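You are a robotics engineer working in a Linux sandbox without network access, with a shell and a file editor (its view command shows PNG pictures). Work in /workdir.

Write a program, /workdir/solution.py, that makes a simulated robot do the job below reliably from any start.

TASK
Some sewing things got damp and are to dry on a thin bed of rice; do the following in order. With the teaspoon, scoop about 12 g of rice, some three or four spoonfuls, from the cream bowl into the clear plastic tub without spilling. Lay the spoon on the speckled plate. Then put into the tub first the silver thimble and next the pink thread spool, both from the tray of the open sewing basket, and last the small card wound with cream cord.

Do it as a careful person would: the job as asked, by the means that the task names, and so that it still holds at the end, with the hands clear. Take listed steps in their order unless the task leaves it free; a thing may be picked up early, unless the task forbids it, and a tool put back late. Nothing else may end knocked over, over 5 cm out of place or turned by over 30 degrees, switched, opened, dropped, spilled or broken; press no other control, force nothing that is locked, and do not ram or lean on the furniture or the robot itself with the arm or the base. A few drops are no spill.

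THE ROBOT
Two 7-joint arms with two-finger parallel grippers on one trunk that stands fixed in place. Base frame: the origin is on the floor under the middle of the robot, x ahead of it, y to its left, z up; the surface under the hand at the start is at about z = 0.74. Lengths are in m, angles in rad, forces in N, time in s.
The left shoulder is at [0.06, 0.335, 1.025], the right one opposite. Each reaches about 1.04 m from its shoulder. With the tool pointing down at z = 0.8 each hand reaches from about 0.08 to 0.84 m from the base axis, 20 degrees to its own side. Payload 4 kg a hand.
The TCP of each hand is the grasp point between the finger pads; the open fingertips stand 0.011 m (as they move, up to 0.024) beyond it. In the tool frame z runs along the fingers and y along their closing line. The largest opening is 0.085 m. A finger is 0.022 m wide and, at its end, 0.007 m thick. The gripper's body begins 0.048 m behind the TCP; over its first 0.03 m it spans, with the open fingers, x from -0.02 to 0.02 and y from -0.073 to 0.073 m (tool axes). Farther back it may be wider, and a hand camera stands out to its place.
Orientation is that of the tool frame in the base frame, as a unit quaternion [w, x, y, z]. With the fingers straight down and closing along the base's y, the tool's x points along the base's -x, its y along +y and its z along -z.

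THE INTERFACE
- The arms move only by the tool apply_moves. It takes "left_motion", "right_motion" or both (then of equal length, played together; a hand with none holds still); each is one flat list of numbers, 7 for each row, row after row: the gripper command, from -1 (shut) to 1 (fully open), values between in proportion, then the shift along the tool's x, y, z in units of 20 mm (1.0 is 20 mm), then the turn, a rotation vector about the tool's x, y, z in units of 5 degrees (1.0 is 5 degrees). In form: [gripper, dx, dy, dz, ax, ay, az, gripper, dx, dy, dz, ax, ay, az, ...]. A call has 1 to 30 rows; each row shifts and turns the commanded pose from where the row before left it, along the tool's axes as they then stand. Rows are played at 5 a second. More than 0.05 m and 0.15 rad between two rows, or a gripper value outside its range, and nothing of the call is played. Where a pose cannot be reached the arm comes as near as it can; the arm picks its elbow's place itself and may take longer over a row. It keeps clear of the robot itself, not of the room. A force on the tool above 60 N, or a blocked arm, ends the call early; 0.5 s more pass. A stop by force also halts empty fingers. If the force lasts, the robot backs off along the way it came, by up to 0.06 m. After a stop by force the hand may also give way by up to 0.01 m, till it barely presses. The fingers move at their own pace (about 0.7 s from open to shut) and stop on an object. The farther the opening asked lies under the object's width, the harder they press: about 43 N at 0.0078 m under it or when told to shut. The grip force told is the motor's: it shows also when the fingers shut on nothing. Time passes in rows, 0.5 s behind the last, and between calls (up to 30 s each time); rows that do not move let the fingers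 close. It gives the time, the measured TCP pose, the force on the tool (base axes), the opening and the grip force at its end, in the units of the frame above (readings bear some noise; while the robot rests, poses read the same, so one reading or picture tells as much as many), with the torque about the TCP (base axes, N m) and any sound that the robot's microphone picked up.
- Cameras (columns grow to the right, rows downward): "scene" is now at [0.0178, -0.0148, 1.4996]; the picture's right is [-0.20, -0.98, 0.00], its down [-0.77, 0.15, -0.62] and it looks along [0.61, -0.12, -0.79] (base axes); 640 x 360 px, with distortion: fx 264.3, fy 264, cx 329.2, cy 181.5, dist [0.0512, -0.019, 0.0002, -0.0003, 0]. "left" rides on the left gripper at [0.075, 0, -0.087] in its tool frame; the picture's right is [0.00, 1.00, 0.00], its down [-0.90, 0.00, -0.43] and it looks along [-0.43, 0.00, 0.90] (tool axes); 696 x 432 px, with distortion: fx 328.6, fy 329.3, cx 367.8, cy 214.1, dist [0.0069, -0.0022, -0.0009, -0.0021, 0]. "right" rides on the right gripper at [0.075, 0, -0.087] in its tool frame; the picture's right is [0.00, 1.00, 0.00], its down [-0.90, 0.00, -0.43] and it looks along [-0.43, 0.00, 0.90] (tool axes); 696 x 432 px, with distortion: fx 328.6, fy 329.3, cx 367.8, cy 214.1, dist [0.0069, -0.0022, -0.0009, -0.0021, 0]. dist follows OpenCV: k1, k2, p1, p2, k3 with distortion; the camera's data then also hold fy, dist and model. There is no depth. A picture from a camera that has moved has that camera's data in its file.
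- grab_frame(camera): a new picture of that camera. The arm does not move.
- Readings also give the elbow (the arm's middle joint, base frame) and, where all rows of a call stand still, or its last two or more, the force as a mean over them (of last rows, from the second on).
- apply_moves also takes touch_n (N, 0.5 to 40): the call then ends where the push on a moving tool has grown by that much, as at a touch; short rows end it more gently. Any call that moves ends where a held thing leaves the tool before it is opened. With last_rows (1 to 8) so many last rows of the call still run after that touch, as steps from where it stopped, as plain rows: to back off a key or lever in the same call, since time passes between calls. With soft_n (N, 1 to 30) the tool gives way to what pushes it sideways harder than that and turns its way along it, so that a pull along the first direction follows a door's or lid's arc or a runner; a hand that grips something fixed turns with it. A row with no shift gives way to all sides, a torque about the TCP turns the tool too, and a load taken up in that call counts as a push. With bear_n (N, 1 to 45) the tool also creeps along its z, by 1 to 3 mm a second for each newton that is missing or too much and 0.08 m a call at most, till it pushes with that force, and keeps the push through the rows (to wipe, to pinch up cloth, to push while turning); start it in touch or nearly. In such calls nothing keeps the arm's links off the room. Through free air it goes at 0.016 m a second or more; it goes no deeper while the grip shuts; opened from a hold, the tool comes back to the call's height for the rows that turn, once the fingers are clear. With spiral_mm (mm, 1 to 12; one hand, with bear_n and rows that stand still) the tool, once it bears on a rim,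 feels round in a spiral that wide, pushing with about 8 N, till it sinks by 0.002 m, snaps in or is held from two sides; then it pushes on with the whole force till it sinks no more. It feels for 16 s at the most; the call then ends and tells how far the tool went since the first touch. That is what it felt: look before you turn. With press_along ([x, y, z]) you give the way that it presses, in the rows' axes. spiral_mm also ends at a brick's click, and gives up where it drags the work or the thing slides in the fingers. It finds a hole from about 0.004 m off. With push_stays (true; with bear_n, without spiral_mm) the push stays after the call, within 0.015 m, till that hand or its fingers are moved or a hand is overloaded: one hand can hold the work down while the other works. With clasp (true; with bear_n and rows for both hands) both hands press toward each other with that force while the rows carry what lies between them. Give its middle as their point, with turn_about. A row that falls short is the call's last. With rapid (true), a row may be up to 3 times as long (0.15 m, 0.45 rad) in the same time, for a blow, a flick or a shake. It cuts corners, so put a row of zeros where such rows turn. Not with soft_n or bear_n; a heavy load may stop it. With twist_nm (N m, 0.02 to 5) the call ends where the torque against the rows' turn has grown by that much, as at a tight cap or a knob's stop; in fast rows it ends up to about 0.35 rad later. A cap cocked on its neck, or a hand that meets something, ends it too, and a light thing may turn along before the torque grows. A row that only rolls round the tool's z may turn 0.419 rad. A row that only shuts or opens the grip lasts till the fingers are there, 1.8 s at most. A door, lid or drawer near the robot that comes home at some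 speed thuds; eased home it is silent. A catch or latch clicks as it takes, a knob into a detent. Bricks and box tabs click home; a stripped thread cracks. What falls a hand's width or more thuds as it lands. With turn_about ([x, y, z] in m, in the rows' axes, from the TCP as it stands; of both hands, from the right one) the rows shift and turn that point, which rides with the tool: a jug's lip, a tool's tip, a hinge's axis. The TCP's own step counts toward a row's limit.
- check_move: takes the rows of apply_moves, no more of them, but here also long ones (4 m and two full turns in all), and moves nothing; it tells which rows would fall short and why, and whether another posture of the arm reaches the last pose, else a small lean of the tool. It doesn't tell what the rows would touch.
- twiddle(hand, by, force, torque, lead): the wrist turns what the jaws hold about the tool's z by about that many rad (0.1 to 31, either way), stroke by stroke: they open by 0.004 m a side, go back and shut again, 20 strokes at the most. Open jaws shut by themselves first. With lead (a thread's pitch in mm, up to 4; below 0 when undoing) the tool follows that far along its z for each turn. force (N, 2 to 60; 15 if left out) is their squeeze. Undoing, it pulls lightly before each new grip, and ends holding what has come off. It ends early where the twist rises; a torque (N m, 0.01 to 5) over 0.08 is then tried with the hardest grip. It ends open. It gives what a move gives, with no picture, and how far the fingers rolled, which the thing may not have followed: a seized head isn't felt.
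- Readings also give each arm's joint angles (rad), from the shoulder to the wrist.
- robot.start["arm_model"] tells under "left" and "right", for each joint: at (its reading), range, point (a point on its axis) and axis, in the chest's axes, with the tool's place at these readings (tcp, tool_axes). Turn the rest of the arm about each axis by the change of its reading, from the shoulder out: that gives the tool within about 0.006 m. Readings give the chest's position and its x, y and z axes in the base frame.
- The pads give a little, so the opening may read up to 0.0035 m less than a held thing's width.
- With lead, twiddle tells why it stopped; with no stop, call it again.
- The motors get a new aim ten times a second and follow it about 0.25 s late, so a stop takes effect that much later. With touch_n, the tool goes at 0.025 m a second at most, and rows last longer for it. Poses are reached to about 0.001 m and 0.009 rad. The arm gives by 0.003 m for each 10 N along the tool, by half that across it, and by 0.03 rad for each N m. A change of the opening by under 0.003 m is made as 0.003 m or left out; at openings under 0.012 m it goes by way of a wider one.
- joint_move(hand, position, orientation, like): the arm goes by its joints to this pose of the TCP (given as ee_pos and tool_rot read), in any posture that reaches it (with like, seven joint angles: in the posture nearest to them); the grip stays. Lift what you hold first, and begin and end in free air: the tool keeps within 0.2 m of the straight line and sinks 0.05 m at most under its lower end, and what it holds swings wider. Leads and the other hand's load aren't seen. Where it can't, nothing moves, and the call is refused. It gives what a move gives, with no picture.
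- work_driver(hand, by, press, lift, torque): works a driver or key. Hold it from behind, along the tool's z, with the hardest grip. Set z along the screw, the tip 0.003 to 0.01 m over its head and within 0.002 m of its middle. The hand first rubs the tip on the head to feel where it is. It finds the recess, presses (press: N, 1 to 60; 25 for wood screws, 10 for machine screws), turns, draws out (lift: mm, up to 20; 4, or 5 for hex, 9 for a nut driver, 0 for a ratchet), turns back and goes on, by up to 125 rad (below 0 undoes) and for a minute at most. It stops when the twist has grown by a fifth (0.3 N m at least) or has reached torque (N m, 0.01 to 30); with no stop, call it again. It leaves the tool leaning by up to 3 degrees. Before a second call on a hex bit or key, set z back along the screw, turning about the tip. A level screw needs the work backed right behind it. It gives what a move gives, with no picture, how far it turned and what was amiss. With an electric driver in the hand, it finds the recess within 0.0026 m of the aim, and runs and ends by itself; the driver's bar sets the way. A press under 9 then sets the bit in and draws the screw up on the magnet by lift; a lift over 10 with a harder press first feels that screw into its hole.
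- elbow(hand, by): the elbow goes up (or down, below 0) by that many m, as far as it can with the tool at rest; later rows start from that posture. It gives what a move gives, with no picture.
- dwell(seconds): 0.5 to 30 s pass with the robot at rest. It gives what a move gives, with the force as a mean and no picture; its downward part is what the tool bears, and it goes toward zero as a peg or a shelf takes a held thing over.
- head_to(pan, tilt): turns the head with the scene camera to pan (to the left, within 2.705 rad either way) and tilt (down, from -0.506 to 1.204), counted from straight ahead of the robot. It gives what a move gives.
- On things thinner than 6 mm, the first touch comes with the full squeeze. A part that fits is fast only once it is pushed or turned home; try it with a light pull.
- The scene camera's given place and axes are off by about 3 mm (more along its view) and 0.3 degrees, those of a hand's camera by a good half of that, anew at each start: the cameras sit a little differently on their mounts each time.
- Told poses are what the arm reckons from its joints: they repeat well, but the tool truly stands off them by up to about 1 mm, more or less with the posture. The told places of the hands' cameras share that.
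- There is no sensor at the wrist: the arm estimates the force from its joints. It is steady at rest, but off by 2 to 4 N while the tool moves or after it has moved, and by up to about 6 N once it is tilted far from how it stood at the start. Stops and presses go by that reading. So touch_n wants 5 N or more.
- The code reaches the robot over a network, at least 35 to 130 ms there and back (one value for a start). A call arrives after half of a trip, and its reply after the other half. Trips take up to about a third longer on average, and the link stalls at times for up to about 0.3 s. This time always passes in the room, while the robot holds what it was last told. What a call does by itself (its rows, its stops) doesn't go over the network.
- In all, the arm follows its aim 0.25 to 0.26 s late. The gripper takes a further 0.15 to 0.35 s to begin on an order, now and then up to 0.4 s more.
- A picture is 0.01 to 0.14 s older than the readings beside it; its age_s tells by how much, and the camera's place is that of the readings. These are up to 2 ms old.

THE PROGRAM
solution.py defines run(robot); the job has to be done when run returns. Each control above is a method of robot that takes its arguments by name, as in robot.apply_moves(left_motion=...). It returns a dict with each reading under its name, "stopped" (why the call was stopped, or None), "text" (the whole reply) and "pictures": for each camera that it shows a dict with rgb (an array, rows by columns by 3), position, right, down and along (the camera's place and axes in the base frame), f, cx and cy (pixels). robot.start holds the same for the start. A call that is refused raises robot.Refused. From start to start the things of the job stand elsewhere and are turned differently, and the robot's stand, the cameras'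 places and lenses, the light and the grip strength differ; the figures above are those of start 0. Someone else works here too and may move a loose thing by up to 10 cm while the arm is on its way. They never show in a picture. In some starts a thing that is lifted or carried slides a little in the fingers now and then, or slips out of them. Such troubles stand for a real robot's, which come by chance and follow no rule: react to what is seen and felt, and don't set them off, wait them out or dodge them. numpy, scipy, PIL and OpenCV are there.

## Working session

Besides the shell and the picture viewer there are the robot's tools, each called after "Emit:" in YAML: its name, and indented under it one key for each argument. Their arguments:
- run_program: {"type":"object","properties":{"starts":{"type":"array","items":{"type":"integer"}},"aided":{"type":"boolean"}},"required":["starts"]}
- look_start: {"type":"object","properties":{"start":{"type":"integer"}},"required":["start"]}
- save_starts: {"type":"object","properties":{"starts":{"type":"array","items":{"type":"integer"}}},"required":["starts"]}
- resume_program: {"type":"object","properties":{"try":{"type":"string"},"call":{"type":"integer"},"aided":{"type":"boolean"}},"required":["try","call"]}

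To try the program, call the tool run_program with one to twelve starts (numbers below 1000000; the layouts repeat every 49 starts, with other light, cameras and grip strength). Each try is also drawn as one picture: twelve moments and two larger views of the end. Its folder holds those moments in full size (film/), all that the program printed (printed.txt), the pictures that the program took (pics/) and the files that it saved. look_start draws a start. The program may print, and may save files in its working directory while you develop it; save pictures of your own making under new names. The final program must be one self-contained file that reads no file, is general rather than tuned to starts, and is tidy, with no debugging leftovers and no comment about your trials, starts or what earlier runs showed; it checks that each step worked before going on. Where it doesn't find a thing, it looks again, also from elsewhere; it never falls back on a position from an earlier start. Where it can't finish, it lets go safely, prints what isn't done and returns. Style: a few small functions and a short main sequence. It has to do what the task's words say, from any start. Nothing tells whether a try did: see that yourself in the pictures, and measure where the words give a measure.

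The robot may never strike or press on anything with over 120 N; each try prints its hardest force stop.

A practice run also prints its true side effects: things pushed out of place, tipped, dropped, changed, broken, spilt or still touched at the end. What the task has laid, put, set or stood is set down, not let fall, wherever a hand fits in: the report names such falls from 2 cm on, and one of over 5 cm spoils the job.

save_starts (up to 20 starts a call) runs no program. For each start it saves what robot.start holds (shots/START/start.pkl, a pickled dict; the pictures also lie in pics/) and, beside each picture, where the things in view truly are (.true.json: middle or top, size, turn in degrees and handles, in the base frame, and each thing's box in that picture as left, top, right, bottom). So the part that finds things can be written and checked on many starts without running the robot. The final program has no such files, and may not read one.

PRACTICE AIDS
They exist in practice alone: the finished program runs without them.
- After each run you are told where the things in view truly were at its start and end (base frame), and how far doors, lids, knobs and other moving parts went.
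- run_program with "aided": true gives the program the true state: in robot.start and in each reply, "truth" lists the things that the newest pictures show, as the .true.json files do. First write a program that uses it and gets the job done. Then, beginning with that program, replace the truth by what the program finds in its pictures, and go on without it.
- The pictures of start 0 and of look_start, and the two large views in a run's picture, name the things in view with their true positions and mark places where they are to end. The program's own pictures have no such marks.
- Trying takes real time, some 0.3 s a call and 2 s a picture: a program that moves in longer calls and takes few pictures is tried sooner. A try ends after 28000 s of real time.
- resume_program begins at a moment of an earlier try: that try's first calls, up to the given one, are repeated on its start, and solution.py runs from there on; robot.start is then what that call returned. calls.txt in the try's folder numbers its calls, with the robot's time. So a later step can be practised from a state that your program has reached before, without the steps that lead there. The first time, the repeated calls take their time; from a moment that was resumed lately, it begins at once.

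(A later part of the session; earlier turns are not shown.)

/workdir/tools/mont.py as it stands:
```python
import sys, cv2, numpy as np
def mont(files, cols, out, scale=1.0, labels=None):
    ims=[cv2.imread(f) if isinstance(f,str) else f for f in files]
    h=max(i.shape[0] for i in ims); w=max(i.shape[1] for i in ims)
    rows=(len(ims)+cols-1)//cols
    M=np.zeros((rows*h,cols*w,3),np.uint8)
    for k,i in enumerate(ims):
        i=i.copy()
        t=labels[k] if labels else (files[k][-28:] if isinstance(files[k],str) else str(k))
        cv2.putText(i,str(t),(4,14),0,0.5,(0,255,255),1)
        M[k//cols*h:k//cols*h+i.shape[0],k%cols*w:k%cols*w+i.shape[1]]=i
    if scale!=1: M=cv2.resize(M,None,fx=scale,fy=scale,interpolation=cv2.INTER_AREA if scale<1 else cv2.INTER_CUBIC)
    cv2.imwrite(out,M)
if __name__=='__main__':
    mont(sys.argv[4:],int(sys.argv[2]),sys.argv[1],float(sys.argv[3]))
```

View /workdir/view/m1.png

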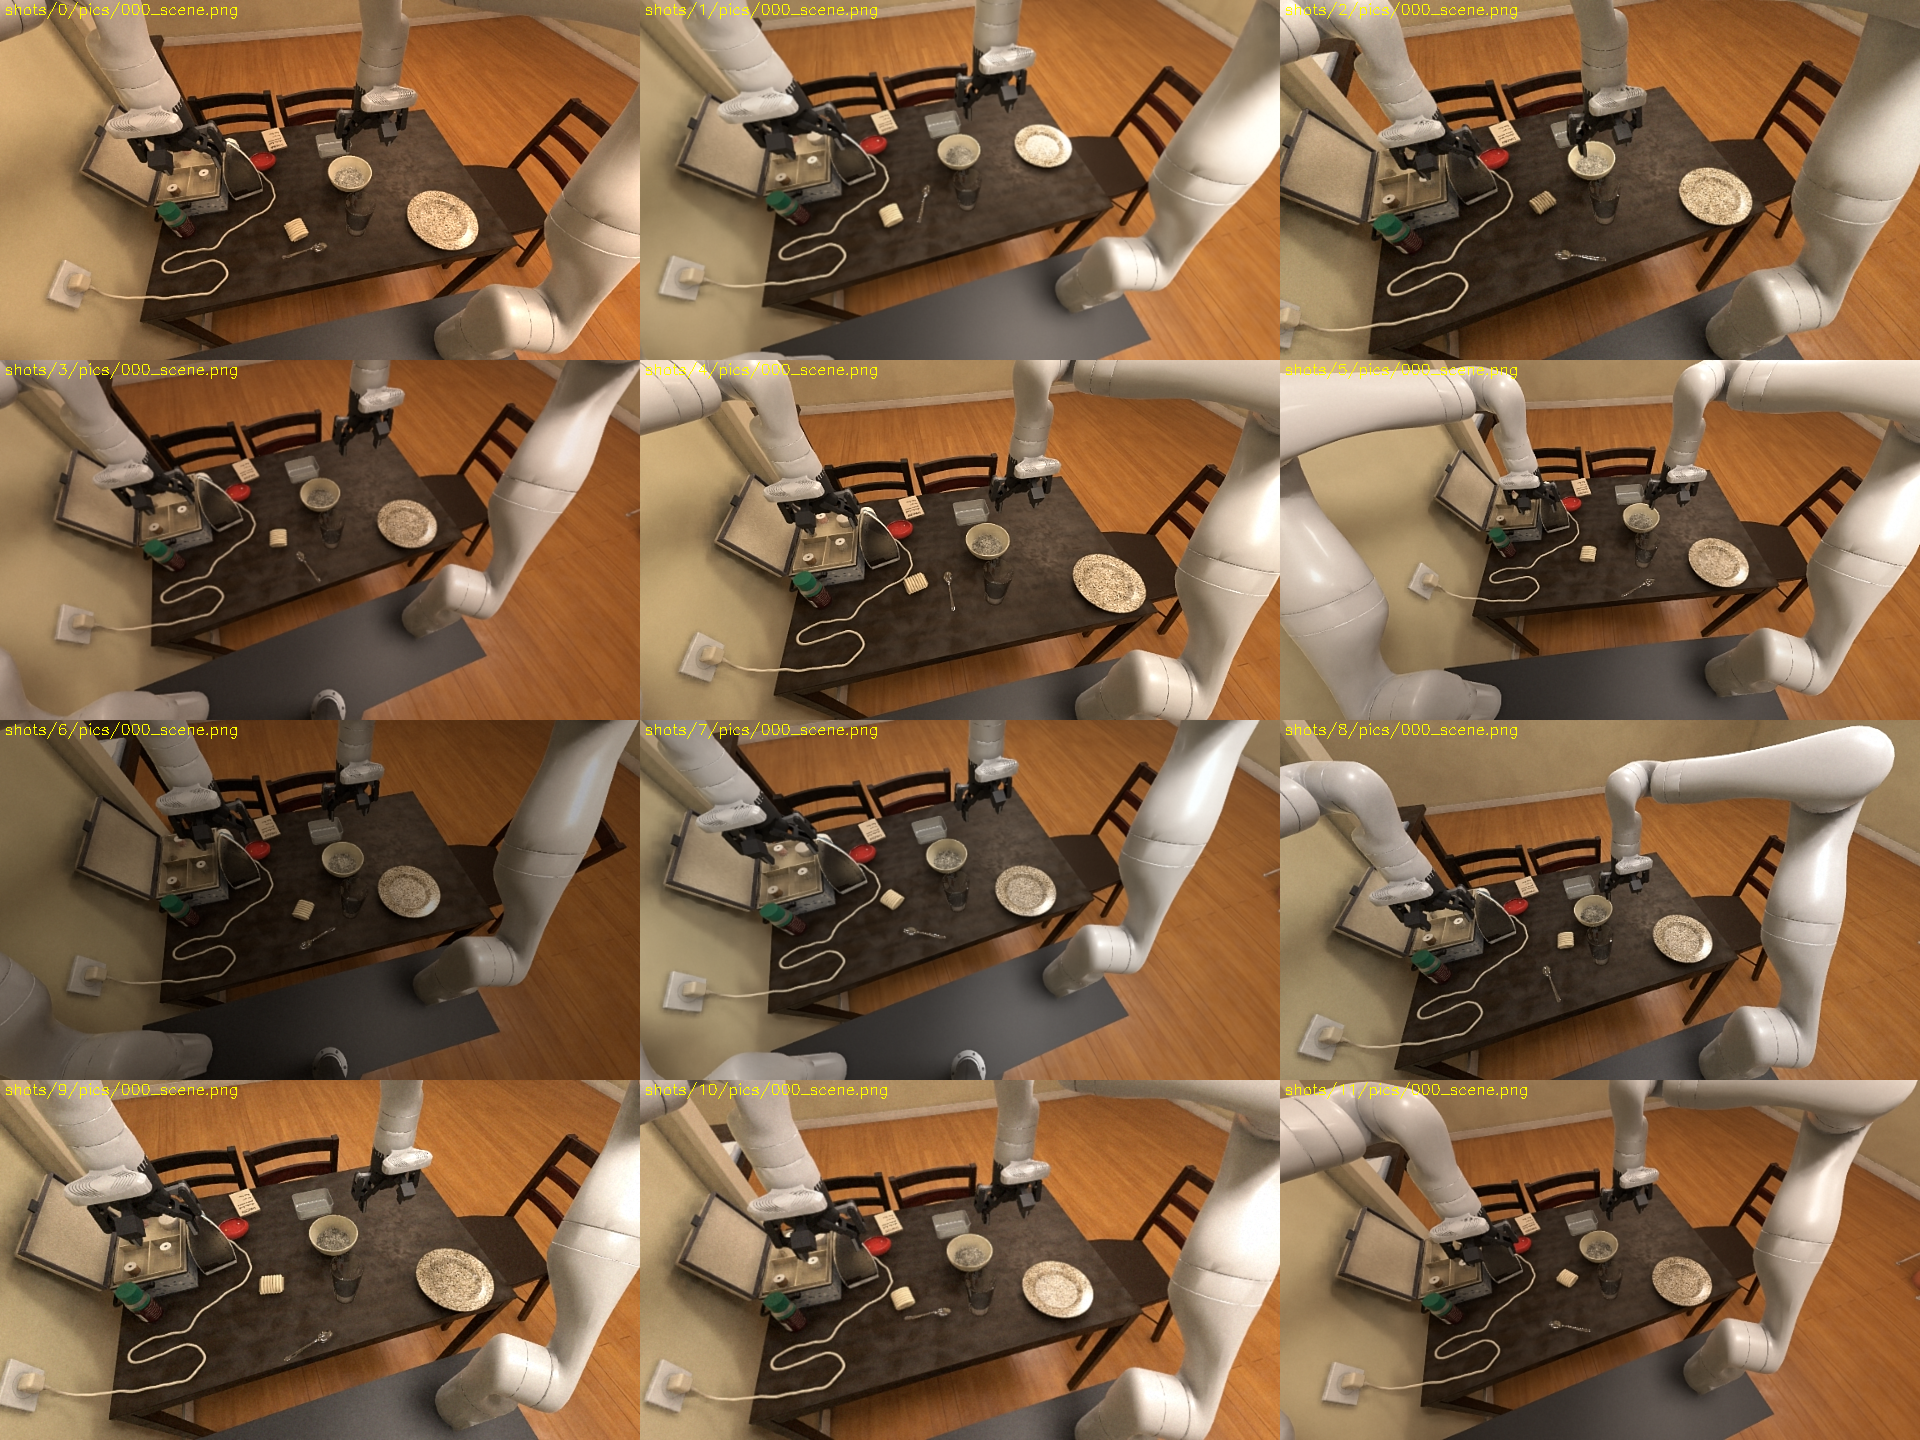

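```bash
cd /workdir; python3 tools/mont.py view/m1.png 3 0.9 $(for i in 0 1 2 3 5 6; do echo shots/$i/pics/000_left.png; done) $(for i in 0 1 2 3 5 6; do echo shots/$i/pics/000_right.png; done)
python3 - <<'E'
import pickle,numpy as np
for s in range(0,60,3):
    d=pickle.load(open(f'shots/{s}/start.pkl','rb'))
    print(s,d['left_ee_pos'],d['right_ee_pos'],d['left_tool_rot'],d['head pan, tilt'],d['chest position'])
    for c,p in d['pictures'].items():
        print('   ',c,p['rgb'].shape,p['f'],p['cx'],p['cy'],p.get('fy'),p.get('dist'),p.get('model'),np.round(p['position']-(np.array(d[c+'_ee_pos']) if c!='scene' else 0),4),p['along'])
E
```

```text
0 [0.4224, 0.181, 1.1026] [0.4236, -0.1792, 1.0971] [0.0, 0.0, 1.0, 0.0] [-0.199, 0.902] [-0.0001, -0.0001, 1.0248]
    scene (360, 640, 3) 264.3 329.2 181.5 264.0 [ 0.0512 -0.019   0.0002 -0.0003  0.    ] radial [ 0.0178 -0.0148  1.4996] [ 0.6071 -0.122  -0.7852]
    right (432, 696, 3) 328.6 367.8 214.1 329.3 [ 0.0069 -0.0022 -0.0009 -0.0021  0.    ] radial [-0.0744 -0.0005  0.0866] [ 0.4324  0.0011 -0.9017]
    left (432, 696, 3) 328.6 367.8 214.1 329.3 [ 0.0069 -0.0022 -0.0009 -0.0021  0.    ] radial [-0.0755  0.0008  0.0865] [ 4.310e-01 -1.000e-04 -9.024e-01]
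3 [0.4982, 0.2176, 1.0177] [0.4673, -0.2778, 1.0783] [0.0, -0.001, 1.0, 0.0] [-0.349, 1.051] [-0.0001, -0.0, 1.0248]
    scene (360, 640, 3) 235.1 329.2 181.5 234.9 [ 0.0512 -0.019   0.0002 -0.0003  0.    ] radial [ 0.0064 -0.0227  1.489 ] [ 0.4665 -0.1695 -0.8681]
    right (432, 696, 3) 328.6 367.8 214.1 329.3 [ 0.0069 -0.0022 -0.0009 -0.0021  0.    ] radial [-0.0761 -0.0003  0.0864] [ 4.299e-01  7.000e-04 -9.029e-01]
    left (432, 696, 3) 328.6 367.8 214.1 329.3 [ 0.0069 -0.0022 -0.0009 -0.0021  0.    ] radial [-0.0745  0.      0.0865] [ 4.299e-01  8.000e-04 -9.029e-01]
6 [0.443, 0.1224, 1.0704] [0.5073, -0.1938, 1.0301] [0.0, 0.001, 1.0, 0.0] [-0.248, 1.058] [0.0001, -0.0, 1.0248]
    scene (360, 640, 3) 238.7 329.2 181.5 238.5 [ 0.0512 -0.019   0.0002 -0.0003  0.    ] radial [ 0.008  -0.0162  1.4887] [ 0.4755 -0.1202 -0.8715]
    right (432, 696, 3) 328.6 367.8 214.1 329.3 [ 0.0069 -0.0022 -0.0009 -0.0021  0.    ] radial [-0.0742  0.0004  0.0865] [ 0.431   0.0021 -0.9023]
    left (432, 696, 3) 328.6 367.8 214.1 329.3 [ 0.0069 -0.0022 -0.0009 -0.0021  0.    ] radial [-0.076  -0.0002  0.0867] [ 0.4303  0.0011 -0.9027]
9 [0.4312, 0.1604, 1.097] [0.4677, -0.2775, 1.019] [0.001, -0.001, 1.0, 0.001] [-0.291, 0.951] [0.0001, 0.0, 1.0246]
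    scene (360, 640, 3) 295.7 329.2 181.5 295.3 [ 0.0512 -0.019   0.0002 -0.0003  0.    ] radial [ 0.0136 -0.0208  1.4961] [ 0.5562 -0.1662 -0.8143]
    right (432, 696, 3) 328.6 367.8 214.1 329.3 [ 0.0069 -0.0022 -0.0009 -0.0021  0.    ] radial [-0.0744  0.0005  0.0864] [ 0.4335 -0.     -0.9011]
    left (432, 696, 3) 328.6 367.8 214.1 329.3 [ 0.0069 -0.0022 -0.0009 -0.0021  0.    ] radial [-0.0762 -0.0002  0.0865] [ 0.4327  0.001  -0.9016]
12 [0.5233, 0.1462, 1.0212] [0.5008, -0.2105, 1.0015] [0.0, -0.001, 1.0, -0.001] [-0.028, 0.901] [0.0001, -0.0002, 1.0248]
    scene (360, 640, 3) 257.7 329.2 181.5 257.5 [ 0.0512 -0.019   0.0002 -0.0003  0.    ] radial [ 0.0195 -0.0021  1.4998] [ 0.6205 -0.0172 -0.784 ]
    right (432, 696, 3) 328.6 367.8 214.1 329.3 [ 0.0069 -0.0022 -0.0009 -0.0021  0.    ] radial [-0.075   0.0003  0.0866] [ 0.4285  0.0012 -0.9036]
    left (432, 696, 3) 328.6 367.8 214.1 329.3 [ 0.0069 -0.0022 -0.0009 -0.0021  0.    ] radial [-0.0754 -0.0006  0.0867] [ 4.290e-01  3.000e-04 -9.033e-01]
15 [0.5163, 0.1701, 1.004] [0.5122, -0.1807, 1.0367] [0.0, 0.0, 1.0, 0.0] [-0.086, 0.942] [-0.0002, -0.0, 1.0251]
    scene (360, 640, 3) 247.1 329.2 181.5 246.9 [ 0.0512 -0.019   0.0002 -0.0003  0.    ] radial [ 0.0169 -0.0063  1.4967] [ 0.5862 -0.0505 -0.8086]
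    right (432, 696, 3) 328.6 367.8 214.1 329.3 [ 0.0069 -0.0022 -0.0009 -0.0021  0.    ] radial [-0.0743 -0.0008  0.0864] [ 0.4318  0.0013 -0.902 ]
    left (432, 696, 3) 328.6 367.8 214.1 329.3 [ 0.0069 -0.0022 -0.0009 -0.0021  0.    ] radial [-0.0754  0.0008  0.0866] [ 0.4322  0.0013 -0.9018]
18 [0.4287, 0.1654, 1.1078] [0.5597, -0.3771, 1.0189] [0.0, 0.0, 1.0, 0.0] [-0.222, 0.906] [-0.0001, -0.0, 1.025]
    scene (360, 640, 3) 271.1 329.2 181.5 270.8 [ 0.0512 -0.019   0.0002 -0.0003  0.    ] radial [ 0.0174 -0.0164  1.4994] [ 0.6026 -0.1354 -0.7865]
    right (432, 696, 3) 328.6 367.8 214.1 329.3 [ 0.0069 -0.0022 -0.0009 -0.0021  0.    ] radial [-0.0759  0.0003  0.0866] [ 4.300e-01  2.000e-04 -9.029e-01]
    left (432, 696, 3) 328.6 367.8 214.1 329.3 [ 0.0069 -0.0022 -0.0009 -0.0021  0.    ] radial [-0.0744 -0.0002  0.0865] [ 0.4292  0.     -0.9032]
21 [0.5092, 0.1905, 1.0271] [0.4072, -0.2145, 1.0848] [0.001, -0.001, 1.0, 0.0] [-0.145, 1.037] [-0.0002, -0.0002, 1.0248]
    scene (360, 640, 3) 239.5 329.2 181.5 239.2 [ 0.0512 -0.019   0.0002 -0.0003  0.    ] radial [ 0.0107 -0.0097  1.4901] [ 0.5043 -0.0735 -0.8604]
    right (432, 696, 3) 328.6 367.8 214.1 329.3 [ 0.0069 -0.0022 -0.0009 -0.0021  0.    ] radial [-0.0744  0.0005  0.0867] [ 0.4309  0.0016 -0.9024]
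    left (432, 696, 3) 328.6 367.8 214.1 329.3 [ 0.0069 -0.0022 -0.0009 -0.0021  0.    ] radial [-0.0761 -0.0003  0.0868] [ 0.4315  0.0015 -0.9021]
24 [0.4397, 0.1337, 1.0669] [0.486, -0.2434, 1.0514] [0.0, 0.0, 1.0, 0.0] [-0.288, 0.901] [0.0001, 0.0002, 1.0248]
    scene (360, 640, 3) 252.1 329.2 181.5 251.8 [ 0.0512 -0.019   0.0002 -0.0003  0.    ] radial [ 0.0164 -0.0214  1.4997] [ 0.5952 -0.176  -0.7841]
    right (432, 696, 3) 328.6 367.8 214.1 329.3 [ 0.0069 -0.0022 -0.0009 -0.0021  0.    ] radial [-0.0755  0.0007  0.0866] [ 0.4324  0.0015 -0.9017]
    left (432, 696, 3) 328.6 367.8 214.1 329.3 [ 0.0069 -0.0022 -0.0009 -0.0021  0.    ] radial [-0.0746 -0.001   0.0864] [ 0.4304  0.001  -0.9027]
27 [0.4451, 0.114, 1.0366] [0.4885, -0.2382, 1.0245] [0.001, 0.002, 1.0, 0.0] [-0.087, 1.065] [-0.0001, 0.0001, 1.0248]
    scene (360, 640, 3) 266.1 329.2 181.5 265.8 [ 0.0512 -0.019   0.0002 -0.0003  0.    ] radial [ 0.0093 -0.0057  1.4882] [ 0.483  -0.0425 -0.8746]
    right (432, 696, 3) 328.6 367.8 214.1 329.3 [ 0.0069 -0.0022 -0.0009 -0.0021  0.    ] radial [-0.0745 -0.0004  0.0865] [ 4.319e-01  3.000e-04 -9.020e-01]
    left (432, 696, 3) 328.6 367.8 214.1 329.3 [ 0.0069 -0.0022 -0.0009 -0.0021  0.    ] radial [-0.0759  0.0009  0.0861] [ 0.4326 -0.0014 -0.9016]
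30 [0.4236, 0.1793, 1.0874] [0.4237, -0.1785, 1.0784] [0.0, -0.001, 1.0, 0.0] [-0.164, 0.949] [-0.0, 0.0001, 1.0247]
    scene (360, 640, 3) 276.1 329.2 181.5 275.8 [ 0.0512 -0.019   0.0002 -0.0003  0.    ] radial [ 0.0158 -0.0119  1.4962] [ 0.5746 -0.0953 -0.8128]
    right (432, 696, 3) 328.6 367.8 214.1 329.3 [ 0.0069 -0.0022 -0.0009 -0.0021  0.    ] radial [-0.0754  0.0006  0.0867] [ 4.291e-01 -9.000e-04 -9.032e-01]
    left (432, 696, 3) 328.6 367.8 214.1 329.3 [ 0.0069 -0.0022 -0.0009 -0.0021  0.    ] radial [-0.0746 -0.0008  0.087 ] [ 4.290e-01  2.000e-04 -9.033e-01]
33 [0.5211, 0.1549, 1.0323] [0.4968, -0.2204, 1.0631] [0.0, 0.0, 1.0, 0.0] [-0.384, 1.051] [-0.0001, -0.0001, 1.0248]
    scene (360, 640, 3) 263.8 329.2 181.5 263.5 [ 0.0512 -0.019   0.0002 -0.0003  0.    ] radial [ 0.0056 -0.0248  1.4891] [ 0.4606 -0.1857 -0.8679]
    right (432, 696, 3) 328.6 367.8 214.1 329.3 [ 0.0069 -0.0022 -0.0009 -0.0021  0.    ] radial [-0.0762  0.0009  0.0859] [ 0.4306  0.0013 -0.9026]
    left (432, 696, 3) 328.6 367.8 214.1 329.3 [ 0.0069 -0.0022 -0.0009 -0.0021  0.    ] radial [-0.0755 -0.0007  0.0866] [ 4.311e-01  6.000e-04 -9.023e-01]
36 [0.5166, 0.166, 1.0264] [0.425, -0.1753, 1.071] [0.0, 0.001, 1.0, 0.001] [-0.367, 1.007] [0.0001, 0.0001, 1.0249]
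    scene (360, 640, 3) 293.3 329.2 181.5 292.9 [ 0.0512 -0.019   0.0002 -0.0003  0.    ] radial [ 0.0086 -0.0248  1.4921] [ 0.4989 -0.1914 -0.8453]
    right (432, 696, 3) 328.6 367.8 214.1 329.3 [ 0.0069 -0.0022 -0.0009 -0.0021  0.    ] radial [-0.0757 -0.0002  0.0866] [ 0.43    0.0019 -0.9028]
    left (432, 696, 3) 328.6 367.8 214.1 329.3 [ 0.0069 -0.0022 -0.0009 -0.0021  0.    ] radial [-0.0742 -0.0003  0.0866] [ 0.4301  0.0029 -0.9028]
39 [0.4967, 0.221, 1.0582] [0.4737, -0.2662, 1.0214] [0.0, -0.001, 1.0, 0.0] [-0.291, 0.887] [0.0001, 0.0001, 1.0249]
    scene (360, 640, 3) 236.2 329.2 181.5 235.9 [ 0.0512 -0.019   0.0002 -0.0003  0.    ] radial [ 0.017  -0.0219  1.5009] [ 0.6052 -0.1814 -0.7751]
    right (432, 696, 3) 328.6 367.8 214.1 329.3 [ 0.0069 -0.0022 -0.0009 -0.0021  0.    ] radial [-0.075   0.0007  0.0864] [ 0.4312  0.0022 -0.9022]
    left (432, 696, 3) 328.6 367.8 214.1 329.3 [ 0.0069 -0.0022 -0.0009 -0.0021  0.    ] radial [-0.0756 -0.0013  0.0864] [ 0.4295  0.002  -0.903 ]
42 [0.4474, 0.1054, 1.0508] [0.4873, -0.2392, 1.02] [0.0, 0.0, 1.0, -0.001] [-0.147, 0.991] [0.0, 0.0, 1.0248]
    scene (360, 640, 3) 258.0 329.2 181.5 257.7 [ 0.0512 -0.019   0.0002 -0.0003  0.    ] radial [ 0.0134 -0.0103  1.4931] [ 0.5413 -0.0801 -0.837 ]
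    right (432, 696, 3) 328.6 367.8 214.1 329.3 [ 0.0069 -0.0022 -0.0009 -0.0021  0.    ] radial [-0.0743  0.      0.0866] [ 0.4302  0.0021 -0.9027]
    left (432, 696, 3) 328.6 367.8 214.1 329.3 [ 0.0069 -0.0022 -0.0009 -0.0021  0.    ] radial [-0.0757  0.0005  0.0868] [ 4.297e-01  2.000e-04 -9.030e-01]
45 [0.425, 0.1741, 1.105] [0.4876, -0.2418, 1.0421] [-0.001, 0.0, 1.0, 0.0] [-0.265, 0.873] [-0.0002, -0.0001, 1.0248]
    scene (360, 640, 3) 242.7 329.2 181.5 242.4 [ 0.0512 -0.019   0.0002 -0.0003  0.    ] radial [ 0.0183 -0.0201  1.5019] [ 0.6198 -0.1679 -0.7666]
    right (432, 696, 3) 328.6 367.8 214.1 329.3 [ 0.0069 -0.0022 -0.0009 -0.0021  0.    ] radial [-0.0748  0.0005  0.0867] [ 4.332e-01 -3.000e-04 -9.013e-01]
    left (432, 696, 3) 328.6 367.8 214.1 329.3 [ 0.0069 -0.0022 -0.0009 -0.0021  0.    ] radial [-0.0756  0.      0.0866] [ 0.4292  0.0013 -0.9032]
48 [0.5076, 0.1936, 1.0073] [0.4757, -0.2619, 1.039] [0.0, 0.0, 1.0, 0.0] [-0.305, 0.92] [-0.0, -0.0, 1.0247]
    scene (360, 640, 3) 241.6 329.2 181.5 241.4 [ 0.0512 -0.019   0.0002 -0.0003  0.    ] radial [ 0.0149 -0.0224  1.4983] [ 0.5776 -0.1818 -0.7958]
    right (432, 696, 3) 328.6 367.8 214.1 329.3 [ 0.0069 -0.0022 -0.0009 -0.0021  0.    ] radial [-0.0751 -0.0008  0.0869] [ 0.4265  0.0024 -0.9044]
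    left (432, 696, 3) 328.6 367.8 214.1 329.3 [ 0.0069 -0.0022 -0.0009 -0.0021  0.    ] radial [-0.0746  0.0005  0.0865] [ 0.428   0.0014 -0.9038]
51 [0.5172, 0.1671, 1.0078] [0.5013, -0.2086, 1.0478] [0.0, -0.001, 1.0, 0.0] [-0.304, 1.0] [0.0, 0.0001, 1.0249]
    scene (360, 640, 3) 287.2 329.2 181.5 286.9 [ 0.0512 -0.019   0.0002 -0.0003  0.    ] radial [ 0.0105 -0.0209  1.4926] [ 0.5161 -0.1618 -0.8411]
    right (432, 696, 3) 328.6 367.8 214.1 329.3 [ 0.0069 -0.0022 -0.0009 -0.0021  0.    ] radial [-0.0746 -0.0002  0.0866] [ 0.4282  0.0011 -0.9038]
    left (432, 696, 3) 328.6 367.8 214.1 329.3 [ 0.0069 -0.0022 -0.0009 -0.0021  0.    ] radial [-0.0758  0.0004  0.0867] [ 4.287e-01  3.000e-04 -9.034e-01]
54 [0.5181, 0.1631, 1.0399] [0.4618, -0.2861, 1.0432] [0.0, -0.001, 1.0, 0.001] [-0.244, 0.988] [-0.0, 0.0001, 1.0248]
    scene (360, 640, 3) 256.8 329.2 181.5 256.5 [ 0.0512 -0.019   0.0002 -0.0003  0.    ] radial [ 0.0123 -0.017   1.4934] [ 0.5342 -0.1328 -0.8349]
    right (432, 696, 3) 328.6 367.8 214.1 329.3 [ 0.0069 -0.0022 -0.0009 -0.0021  0.    ] radial [-0.0761 -0.0005  0.0866] [ 0.4303  0.0027 -0.9027]
    left (432, 696, 3) 328.6 367.8 214.1 329.3 [ 0.0069 -0.0022 -0.0009 -0.0021  0.    ] radial [-0.0741  0.      0.0867] [ 0.4294  0.0021 -0.9031]
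57 [0.4343, 0.1501, 1.0531] [0.4143, -0.1996, 1.0776] [-0.001, -0.001, 1.0, 0.0] [-0.339, 0.813] [0.0001, 0.0, 1.0248]
    scene (360, 640, 3) 250.5 329.2 181.5 250.2 [ 0.0512 -0.019   0.0002 -0.0003  0.    ] radial [ 0.0194 -0.0265  1.5065] [ 0.6477 -0.2278 -0.727 ]
    right (432, 696, 3) 328.6 367.8 214.1 329.3 [ 0.0069 -0.0022 -0.0009 -0.0021  0.    ] radial [-0.0759 -0.0002  0.0867] [ 4.323e-01  6.000e-04 -9.017e-01]
    left (432, 696, 3) 328.6 367.8 214.1 329.3 [ 0.0069 -0.0022 -0.0009 -0.0021  0.    ] radial [-0.0737 -0.0005  0.0867] [ 4.305e-01  6.000e-04 -9.025e-01]
```

View /workdir/view/m1.png

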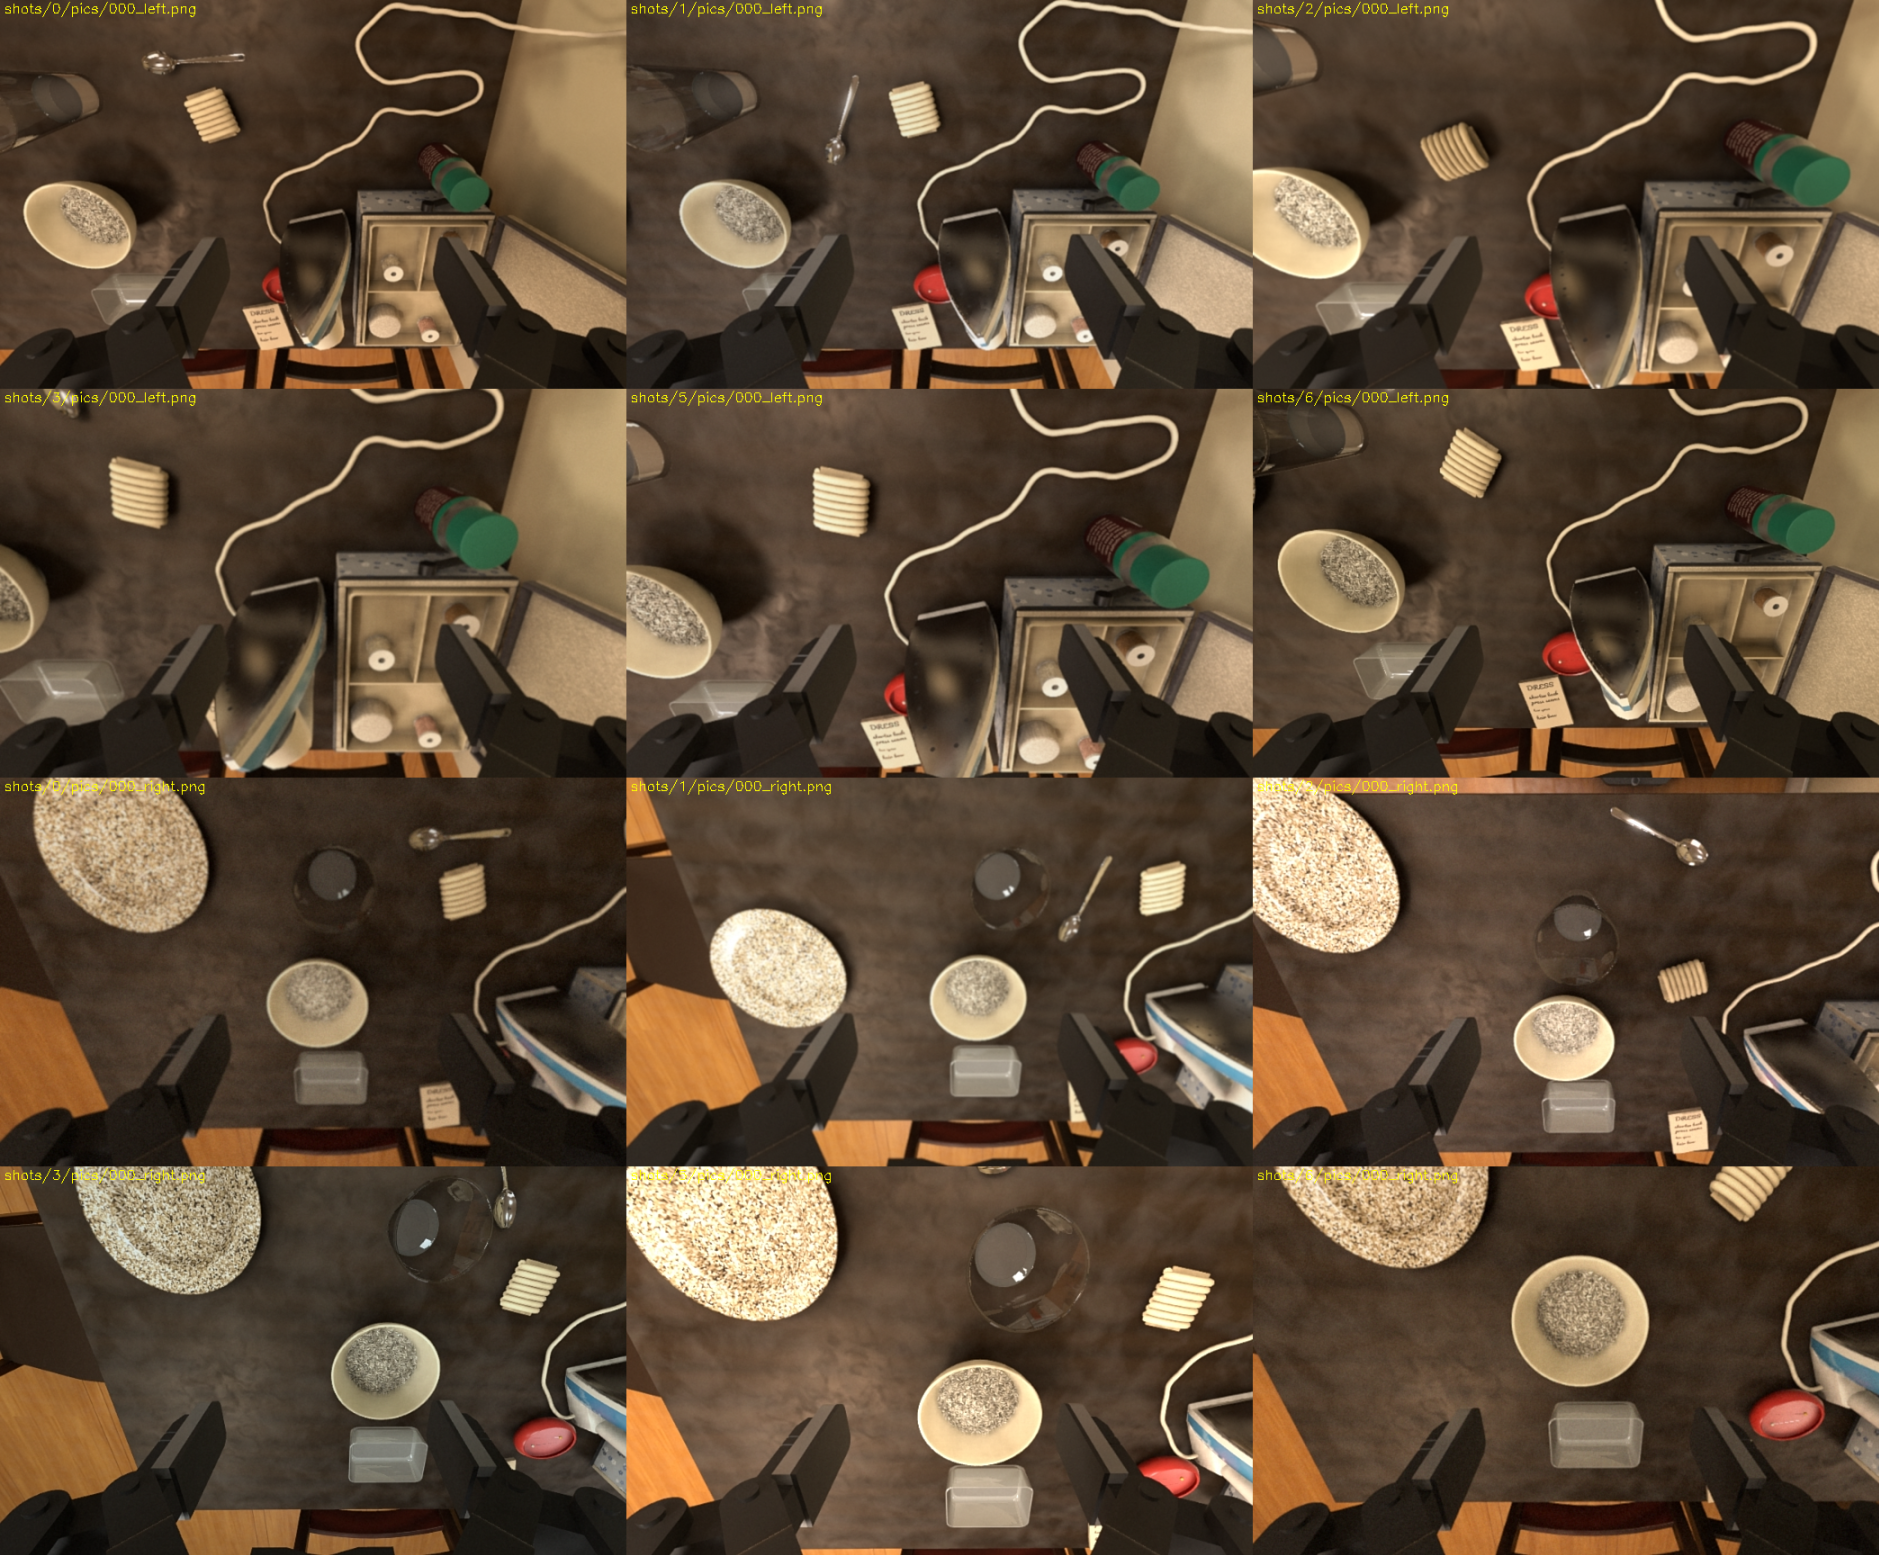

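```bash
cd /workdir; mkdir -p dev; cat > dev/base.py <<'E'
import numpy as np
import cv2
import pickle
from scipy.spatial.transform import Rotation as Rot

UP = np.array([0.0, 0.0, 1.0])
def rotvec(v): return Rot.from_rotvec(v).as_matrix()
def rz(a): return rotvec([0, 0, np.radians(a)])
def ry(a): return rotvec([0, np.radians(a), 0])
def rx(a): return rotvec([np.radians(a), 0, 0])
def hand_R(yaw, lean=0.0):
    """camera side towards yaw; fingers lean towards the camera side by lean"""
    return rz(yaw) @ ry(-lean) @ np.diag([1.0, -1.0, -1.0])

class Arm:
    def __init__(s, robot, side):
        s.robot, s.side, s.grip = robot, side, 1.0
        s.read(robot.start)
    def read(s, r):
        s.r = r
        s.p = np.array(r[s.side + '_ee_pos'])
        w, x, y, z = r[s.side + '_tool_rot']
        s.R = Rot.from_quat([x, y, z, w]).as_matrix()
        s.q = np.array(r[s.side + '_joint angles'])
        s.gap = r[s.side + '_finger_gap']
        s.F = np.array(r[s.side + '_wrist_force'])
        return r
    def rows(s, poses, step=0.04, turn=0.13):
        p, R, out = s.p, s.R, []
        for p1, R1 in poses:
            p1 = np.asarray(p1, float)
            w = Rot.from_matrix(R.T @ R1).as_rotvec()
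            n = max(1, int(np.ceil(max(np.linalg.norm(p1 - p) / step, np.linalg.norm(w) / turn))))
            for k in range(n):
                Rk = R @ rotvec(w * k / n)
                out.append([s.grip, *(Rk.T @ (p1 - p) / n / 0.02), *(np.degrees(w) / n / 5)])
            p, R = p1, R1
        return out
    def play(s, rows, **kw):
        for i in range(0, len(rows), 30):
            r = s.read(s.robot.apply_moves(**{s.side + '_motion': [float(v) for row in rows[i:i + 30] for v in row]}, **kw))
            if r['stopped']:
                print('STOPPED', r['stopped']); break
        return r
    def go(s, p, R=None, step=0.04, turn=0.13, **kw):
        R = s.R if R is None else R
        r = s.play(s.rows([(p, R)], step, turn), **kw)
        print(s.side, 'go', np.round(p, 3), 'err', np.round(1000 * (s.p - p), 1), np.round(np.degrees(Rot.from_matrix(R.T @ s.R).as_rotvec()), 1), 'q', s.q, 'elb', r[s.side + '_elbow'], 'F', s.F, 't', r['time'])
        return r
    def fingers(s, gap):
        s.grip = float(np.clip(gap / 0.0425 - 1, -1, 1))
        r = s.play([[s.grip, 0, 0, 0, 0, 0, 0]])
        print(s.side, 'fingers', gap, '->', s.gap, r[s.side + '_gripper_force'])
        return r
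    def shot(s, name=None):
        r = s.read(s.robot.grab_frame(camera=s.side))
        if name: pickle.dump(r, open(name + '.pkl', 'wb'))
        return r['pictures'][s.side]

def thing(r, name):
    return [t for t in (r['truth']['things'] if isinstance(r['truth'], dict) else r['truth']) if t['name'] == name]
E
cat > dev/e1.py <<'E'
def run(robot):
    L, R = Arm(robot, 'left'), Arm(robot, 'right')
    print(robot.start.keys()); print(robot.start['truth'])
    r = L.go([0.45, 0.3, 1.12], hand_R(180))
    print(r['text']); print(r.keys(), list(r['pictures']))
    L.go([0.62, 0.32, 1.08], hand_R(180, -15))
    L.shot('tray_hi')
    L.go([0.72, 0.35, 0.95], hand_R(180, -10))
    L.shot('tray_lo')
    print(L.r['text']); print(L.r['truth'])
    L.go([0.70, 0.35, 1.08], hand_R(180, -10))
    L.go([0.45, 0.3, 1.12], hand_R(180))
    R.go([0.42, -0.1, 1.1], hand_R(180, 15))
    R.shot('survey')
    R.go([0.63, -0.2, 0.95], hand_R(180, 0))
    R.go([0.62, -0.2, 0.88], hand_R(180, 0))
    R.shot('bowl')
    R.go([0.79, -0.18, 0.86], hand_R(180, -10))
    R.shot('tub')
    R.go([0.63, -0.2, 0.98], hand_R(180, 0))
    R.go([0.38, 0.0, 0.98], hand_R(180, 0))
    R.go([0.40, 0.0, 0.82], hand_R(180, 0))
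    R.shot('spoon')
    R.go([0.33, 0.0, 0.82], hand_R(180, -20))
    R.go([0.33, 0.0, 0.775], hand_R(180, -25))
    R.shot('spoon2')
    R.go([0.33, 0.0, 0.98], hand_R(180, 0))
E
cat dev/base.py dev/e1.py > solution.py
```

```text
(no output)
```

Emit:
run_program:
  starts: [0]
  aided: true

```text
start 0: the program crashed; ended at 3 s after 3 calls; force stops 0; side effects: none; picture: runs/004_start0/film.png
truly, at the start (base frame, m): teaspoon middle [0.359, -0.006, 0.747], turned -86.0 degrees; cereal bowl middle [0.59, -0.2, 0.774], turned 90.0 degrees; notions tub middle [0.77, -0.18, 0.765], turned 90.0 degrees; plate middle [0.38, -0.452, 0.753], turned 84.0 degrees; thimble middle [0.725, 0.375, 0.82], turned 90.0 degrees; thread spool middle [0.785, 0.35, 0.825], turned 90.0 degrees; card of piping cord middle [0.432, 0.009, 0.755], turned 17.0 degrees; drinking glass middle [0.405, -0.178, 0.814], turned 90.0 degrees; starch can cap middle [0.498, 0.342, 0.864], turned 100.0 degrees; steam iron middle [0.66, 0.168, 0.863], turned -81.0 degrees; starch can middle [0.498, 0.342, 0.803], turned 100.0 degrees; steam iron cord middle [0.428, 0.272, 0.749]; thread spool middle [0.65, 0.275, 0.825], turned 90.0 degrees; thread spool middle [0.605, 0.362, 0.825], turned 90.0 degrees; steam iron plug middle [0.33, 0.507, 0.875], turned 0.0 degrees; notions tray middle [0.69, 0.319, 0.821], turned 90.0 degrees
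truly, at the end (base frame, m): teaspoon middle [0.359, -0.006, 0.747], turned -86.0 degrees; cereal bowl middle [0.59, -0.2, 0.774], turned 90.0 degrees; notions tub middle [0.77, -0.18, 0.765], turned 90.0 degrees; plate middle [0.38, -0.452, 0.753], turned 84.0 degrees; thimble middle [0.725, 0.375, 0.82], turned 90.0 degrees; thread spool middle [0.785, 0.35, 0.825], turned 90.0 degrees; card of piping cord middle [0.432, 0.009, 0.755], turned 17.0 degrees; sewing basket lid middle [0.69, 0.46, 0.914], turned to 108.0 degrees (shut 0.0, open 108.0); starch can cap middle [0.498, 0.342, 0.864], turned 100.0 degrees; thread spool middle [0.605, 0.362, 0.825], turned 90.0 degrees; thread spool middle [0.65, 0.275, 0.825], turned 90.0 degrees; notions tray middle [0.69, 0.319, 0.821], turned 90.0 degrees; steam iron middle [0.66, 0.168, 0.863], turned -81.0 degrees; drinking glass middle [0.405, -0.178, 0.814], turned 90.0 degrees; steam iron heat dial middle [0.663, 0.169, 0.828], turned to 0.0 degrees (shut 0.0, open 270.0); elastic roll middle [0.765, 0.272, 0.824], turned 90.0 degrees
truly, parts that move: sewing basket lid turns from 0 (shut) to 108 (open) degrees: 108 at the start, 108 to 108 on the way, 108 at the end; steam iron heat dial turns from 0 (shut) to 270 (open) degrees: 0 at the start, 0 to 0 on the way, 0 at the end
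': [0.81, 0.84]}, {'name': 'steam iron plug', 'centre': [0.33, 0.507, 0.875], 'size': [0.03, 0.036, 0.045], 'yaw': 0.0, 'tilt': 90, 'foot_top_z': [0.857, 0.893]}, {'name': 'notions tray', 'centre': [0.69, 0.319, 0.821], 'size': [0.166, 0.248, 0.03], 'yaw': 90.0, 'tilt': 0, 'foot_top_z': [0.806, 0.836]}]
left go [0.45 0.3  1.12] err [-0.2  0.5  0.9] [ 0.1 -0.  -0. ] q [-0.161  0.199 -0.295  1.405  0.056  1.546  3.011] elb [0.1389, 0.3489, 1.4381] F [ 0.9 -0.8 -0.6] t 1.6
time: 1.6
left_ee_pos: [0.4498, 0.3005, 1.1209]
left_tool_rot: [0.0, 0.0, 1.0, -0.001]
left_wrist_force: [0.9, -0.8, -0.6]
left_torque: [-0.05, 0.03, 0.09]
left_finger_gap: 0.0853
left_gripper_force: 0.0
left_joint angles: [-0.161, 0.199, -0.295, 1.405, 0.056, 1.546, 3.011]
left_elbow: [0.1389, 0.3489, 1.4381]
right_ee_pos: [0.4236, -0.1791, 1.0972]
right_tool_rot: [0.001, 0.0, 1.0, 0.001]
right_wrist_force: [-0.8, -0.4, -1.1]
right_torque: [0.1, -0.12, -0.03]
right_finger_gap: 0.0853
right_gripper_force: 0.0
right_joint angles: [-0.312, 0.321, -0.979, 1.456, 0.265, 1.504, 2.482]
right_elbow: [0.179, -0.3771, 1.426]
left joints allow a turn about the tool's z of: [0.0, -6.283]
chest position: [-0.0001, -0.0001, 1.0248]
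chest axes: [[1.0, 0.0001, 0.0], [-0.0001, 1.0, 0.0], [0.0, 0.0, 1.0]]
head pan, tilt: [-0.199, 0.902]
dict_keys(['stopped', 'text', 'time', 'left_ee_pos', 'left_tool_rot', 'left_wrist_force', 'left_torque', 'left_finger_gap', 'left_gripper_force', 'left_joint angles', 'left_elbow', 'right_ee_pos', 'right_tool_rot', 'right_wrist_force', 'right_torque', 'right_finger_gap', 'right_gripper_force', 'right_joint angles', 'right_elbow', "left joints allow a turn about the tool's z of", 'chest position', 'chest axes', 'head pan, tilt', 'truth', 'pictures']) []
left go [0.62 0.32 1.08] err [ 0.1 -0.9 -0.1] [-0.2 -0.1  0.1] q [-0.15   0.428 -0.279  1.255  0.15   1.215  3.019] elb [0.23, 0.3611, 1.408] F [ 0.  -0.8 -0.6] t 3.2
Traceback (most recent call last):
  File "solution.py", line 68, in run
    L.shot('tray_hi')
    ~~~~~~^^^^^^^^^^^
  File "solution.py", line 56, in shot
    r = s.read(s.robot.grab_frame(camera=s.side))
  File "solution.py", line 21, in read
    s.p = np.array(r[s.side + '_ee_pos'])
                   ~^^^^^^^^^^^^^^^^^^^^
KeyError: 'left_ee_pos'
```

```bash
cd /workdir; python3 - <<'E'
s=open('dev/base.py').read()
s=s.replace("""        r = s.read(s.robot.grab_frame(camera=s.side))
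        if name: pickle.dump(r, open(name + '.pkl', 'wb'))
""","""        r = s.robot.grab_frame(camera=s.side)
        s.last = r
        if name: pickle.dump(dict(r, p=s.p, R=s.R), open(name + '.pkl', 'wb'))
""")
open('dev/base.py','w').write(s)
s=open('dev/e1.py').read()
s=s.replace("    print(robot.start.keys()); print(robot.start['truth'])\n","").replace("    print(r['text']); print(r.keys(), list(r['pictures']))\n","").replace("print(L.r['text']); print(L.r['truth'])","print(L.last['text']); print(L.last.keys())")
s=s.replace("    R.shot('bowl')\n","    R.shot('bowl'); print(R.last['truth'])\n")
open('dev/e1.py','w').write(s)
E
cat dev/base.py dev/e1.py > solution.py; ls runs/*
```

```text
calls.txt
film
film.png
pics
printed.txt
solution.py
```

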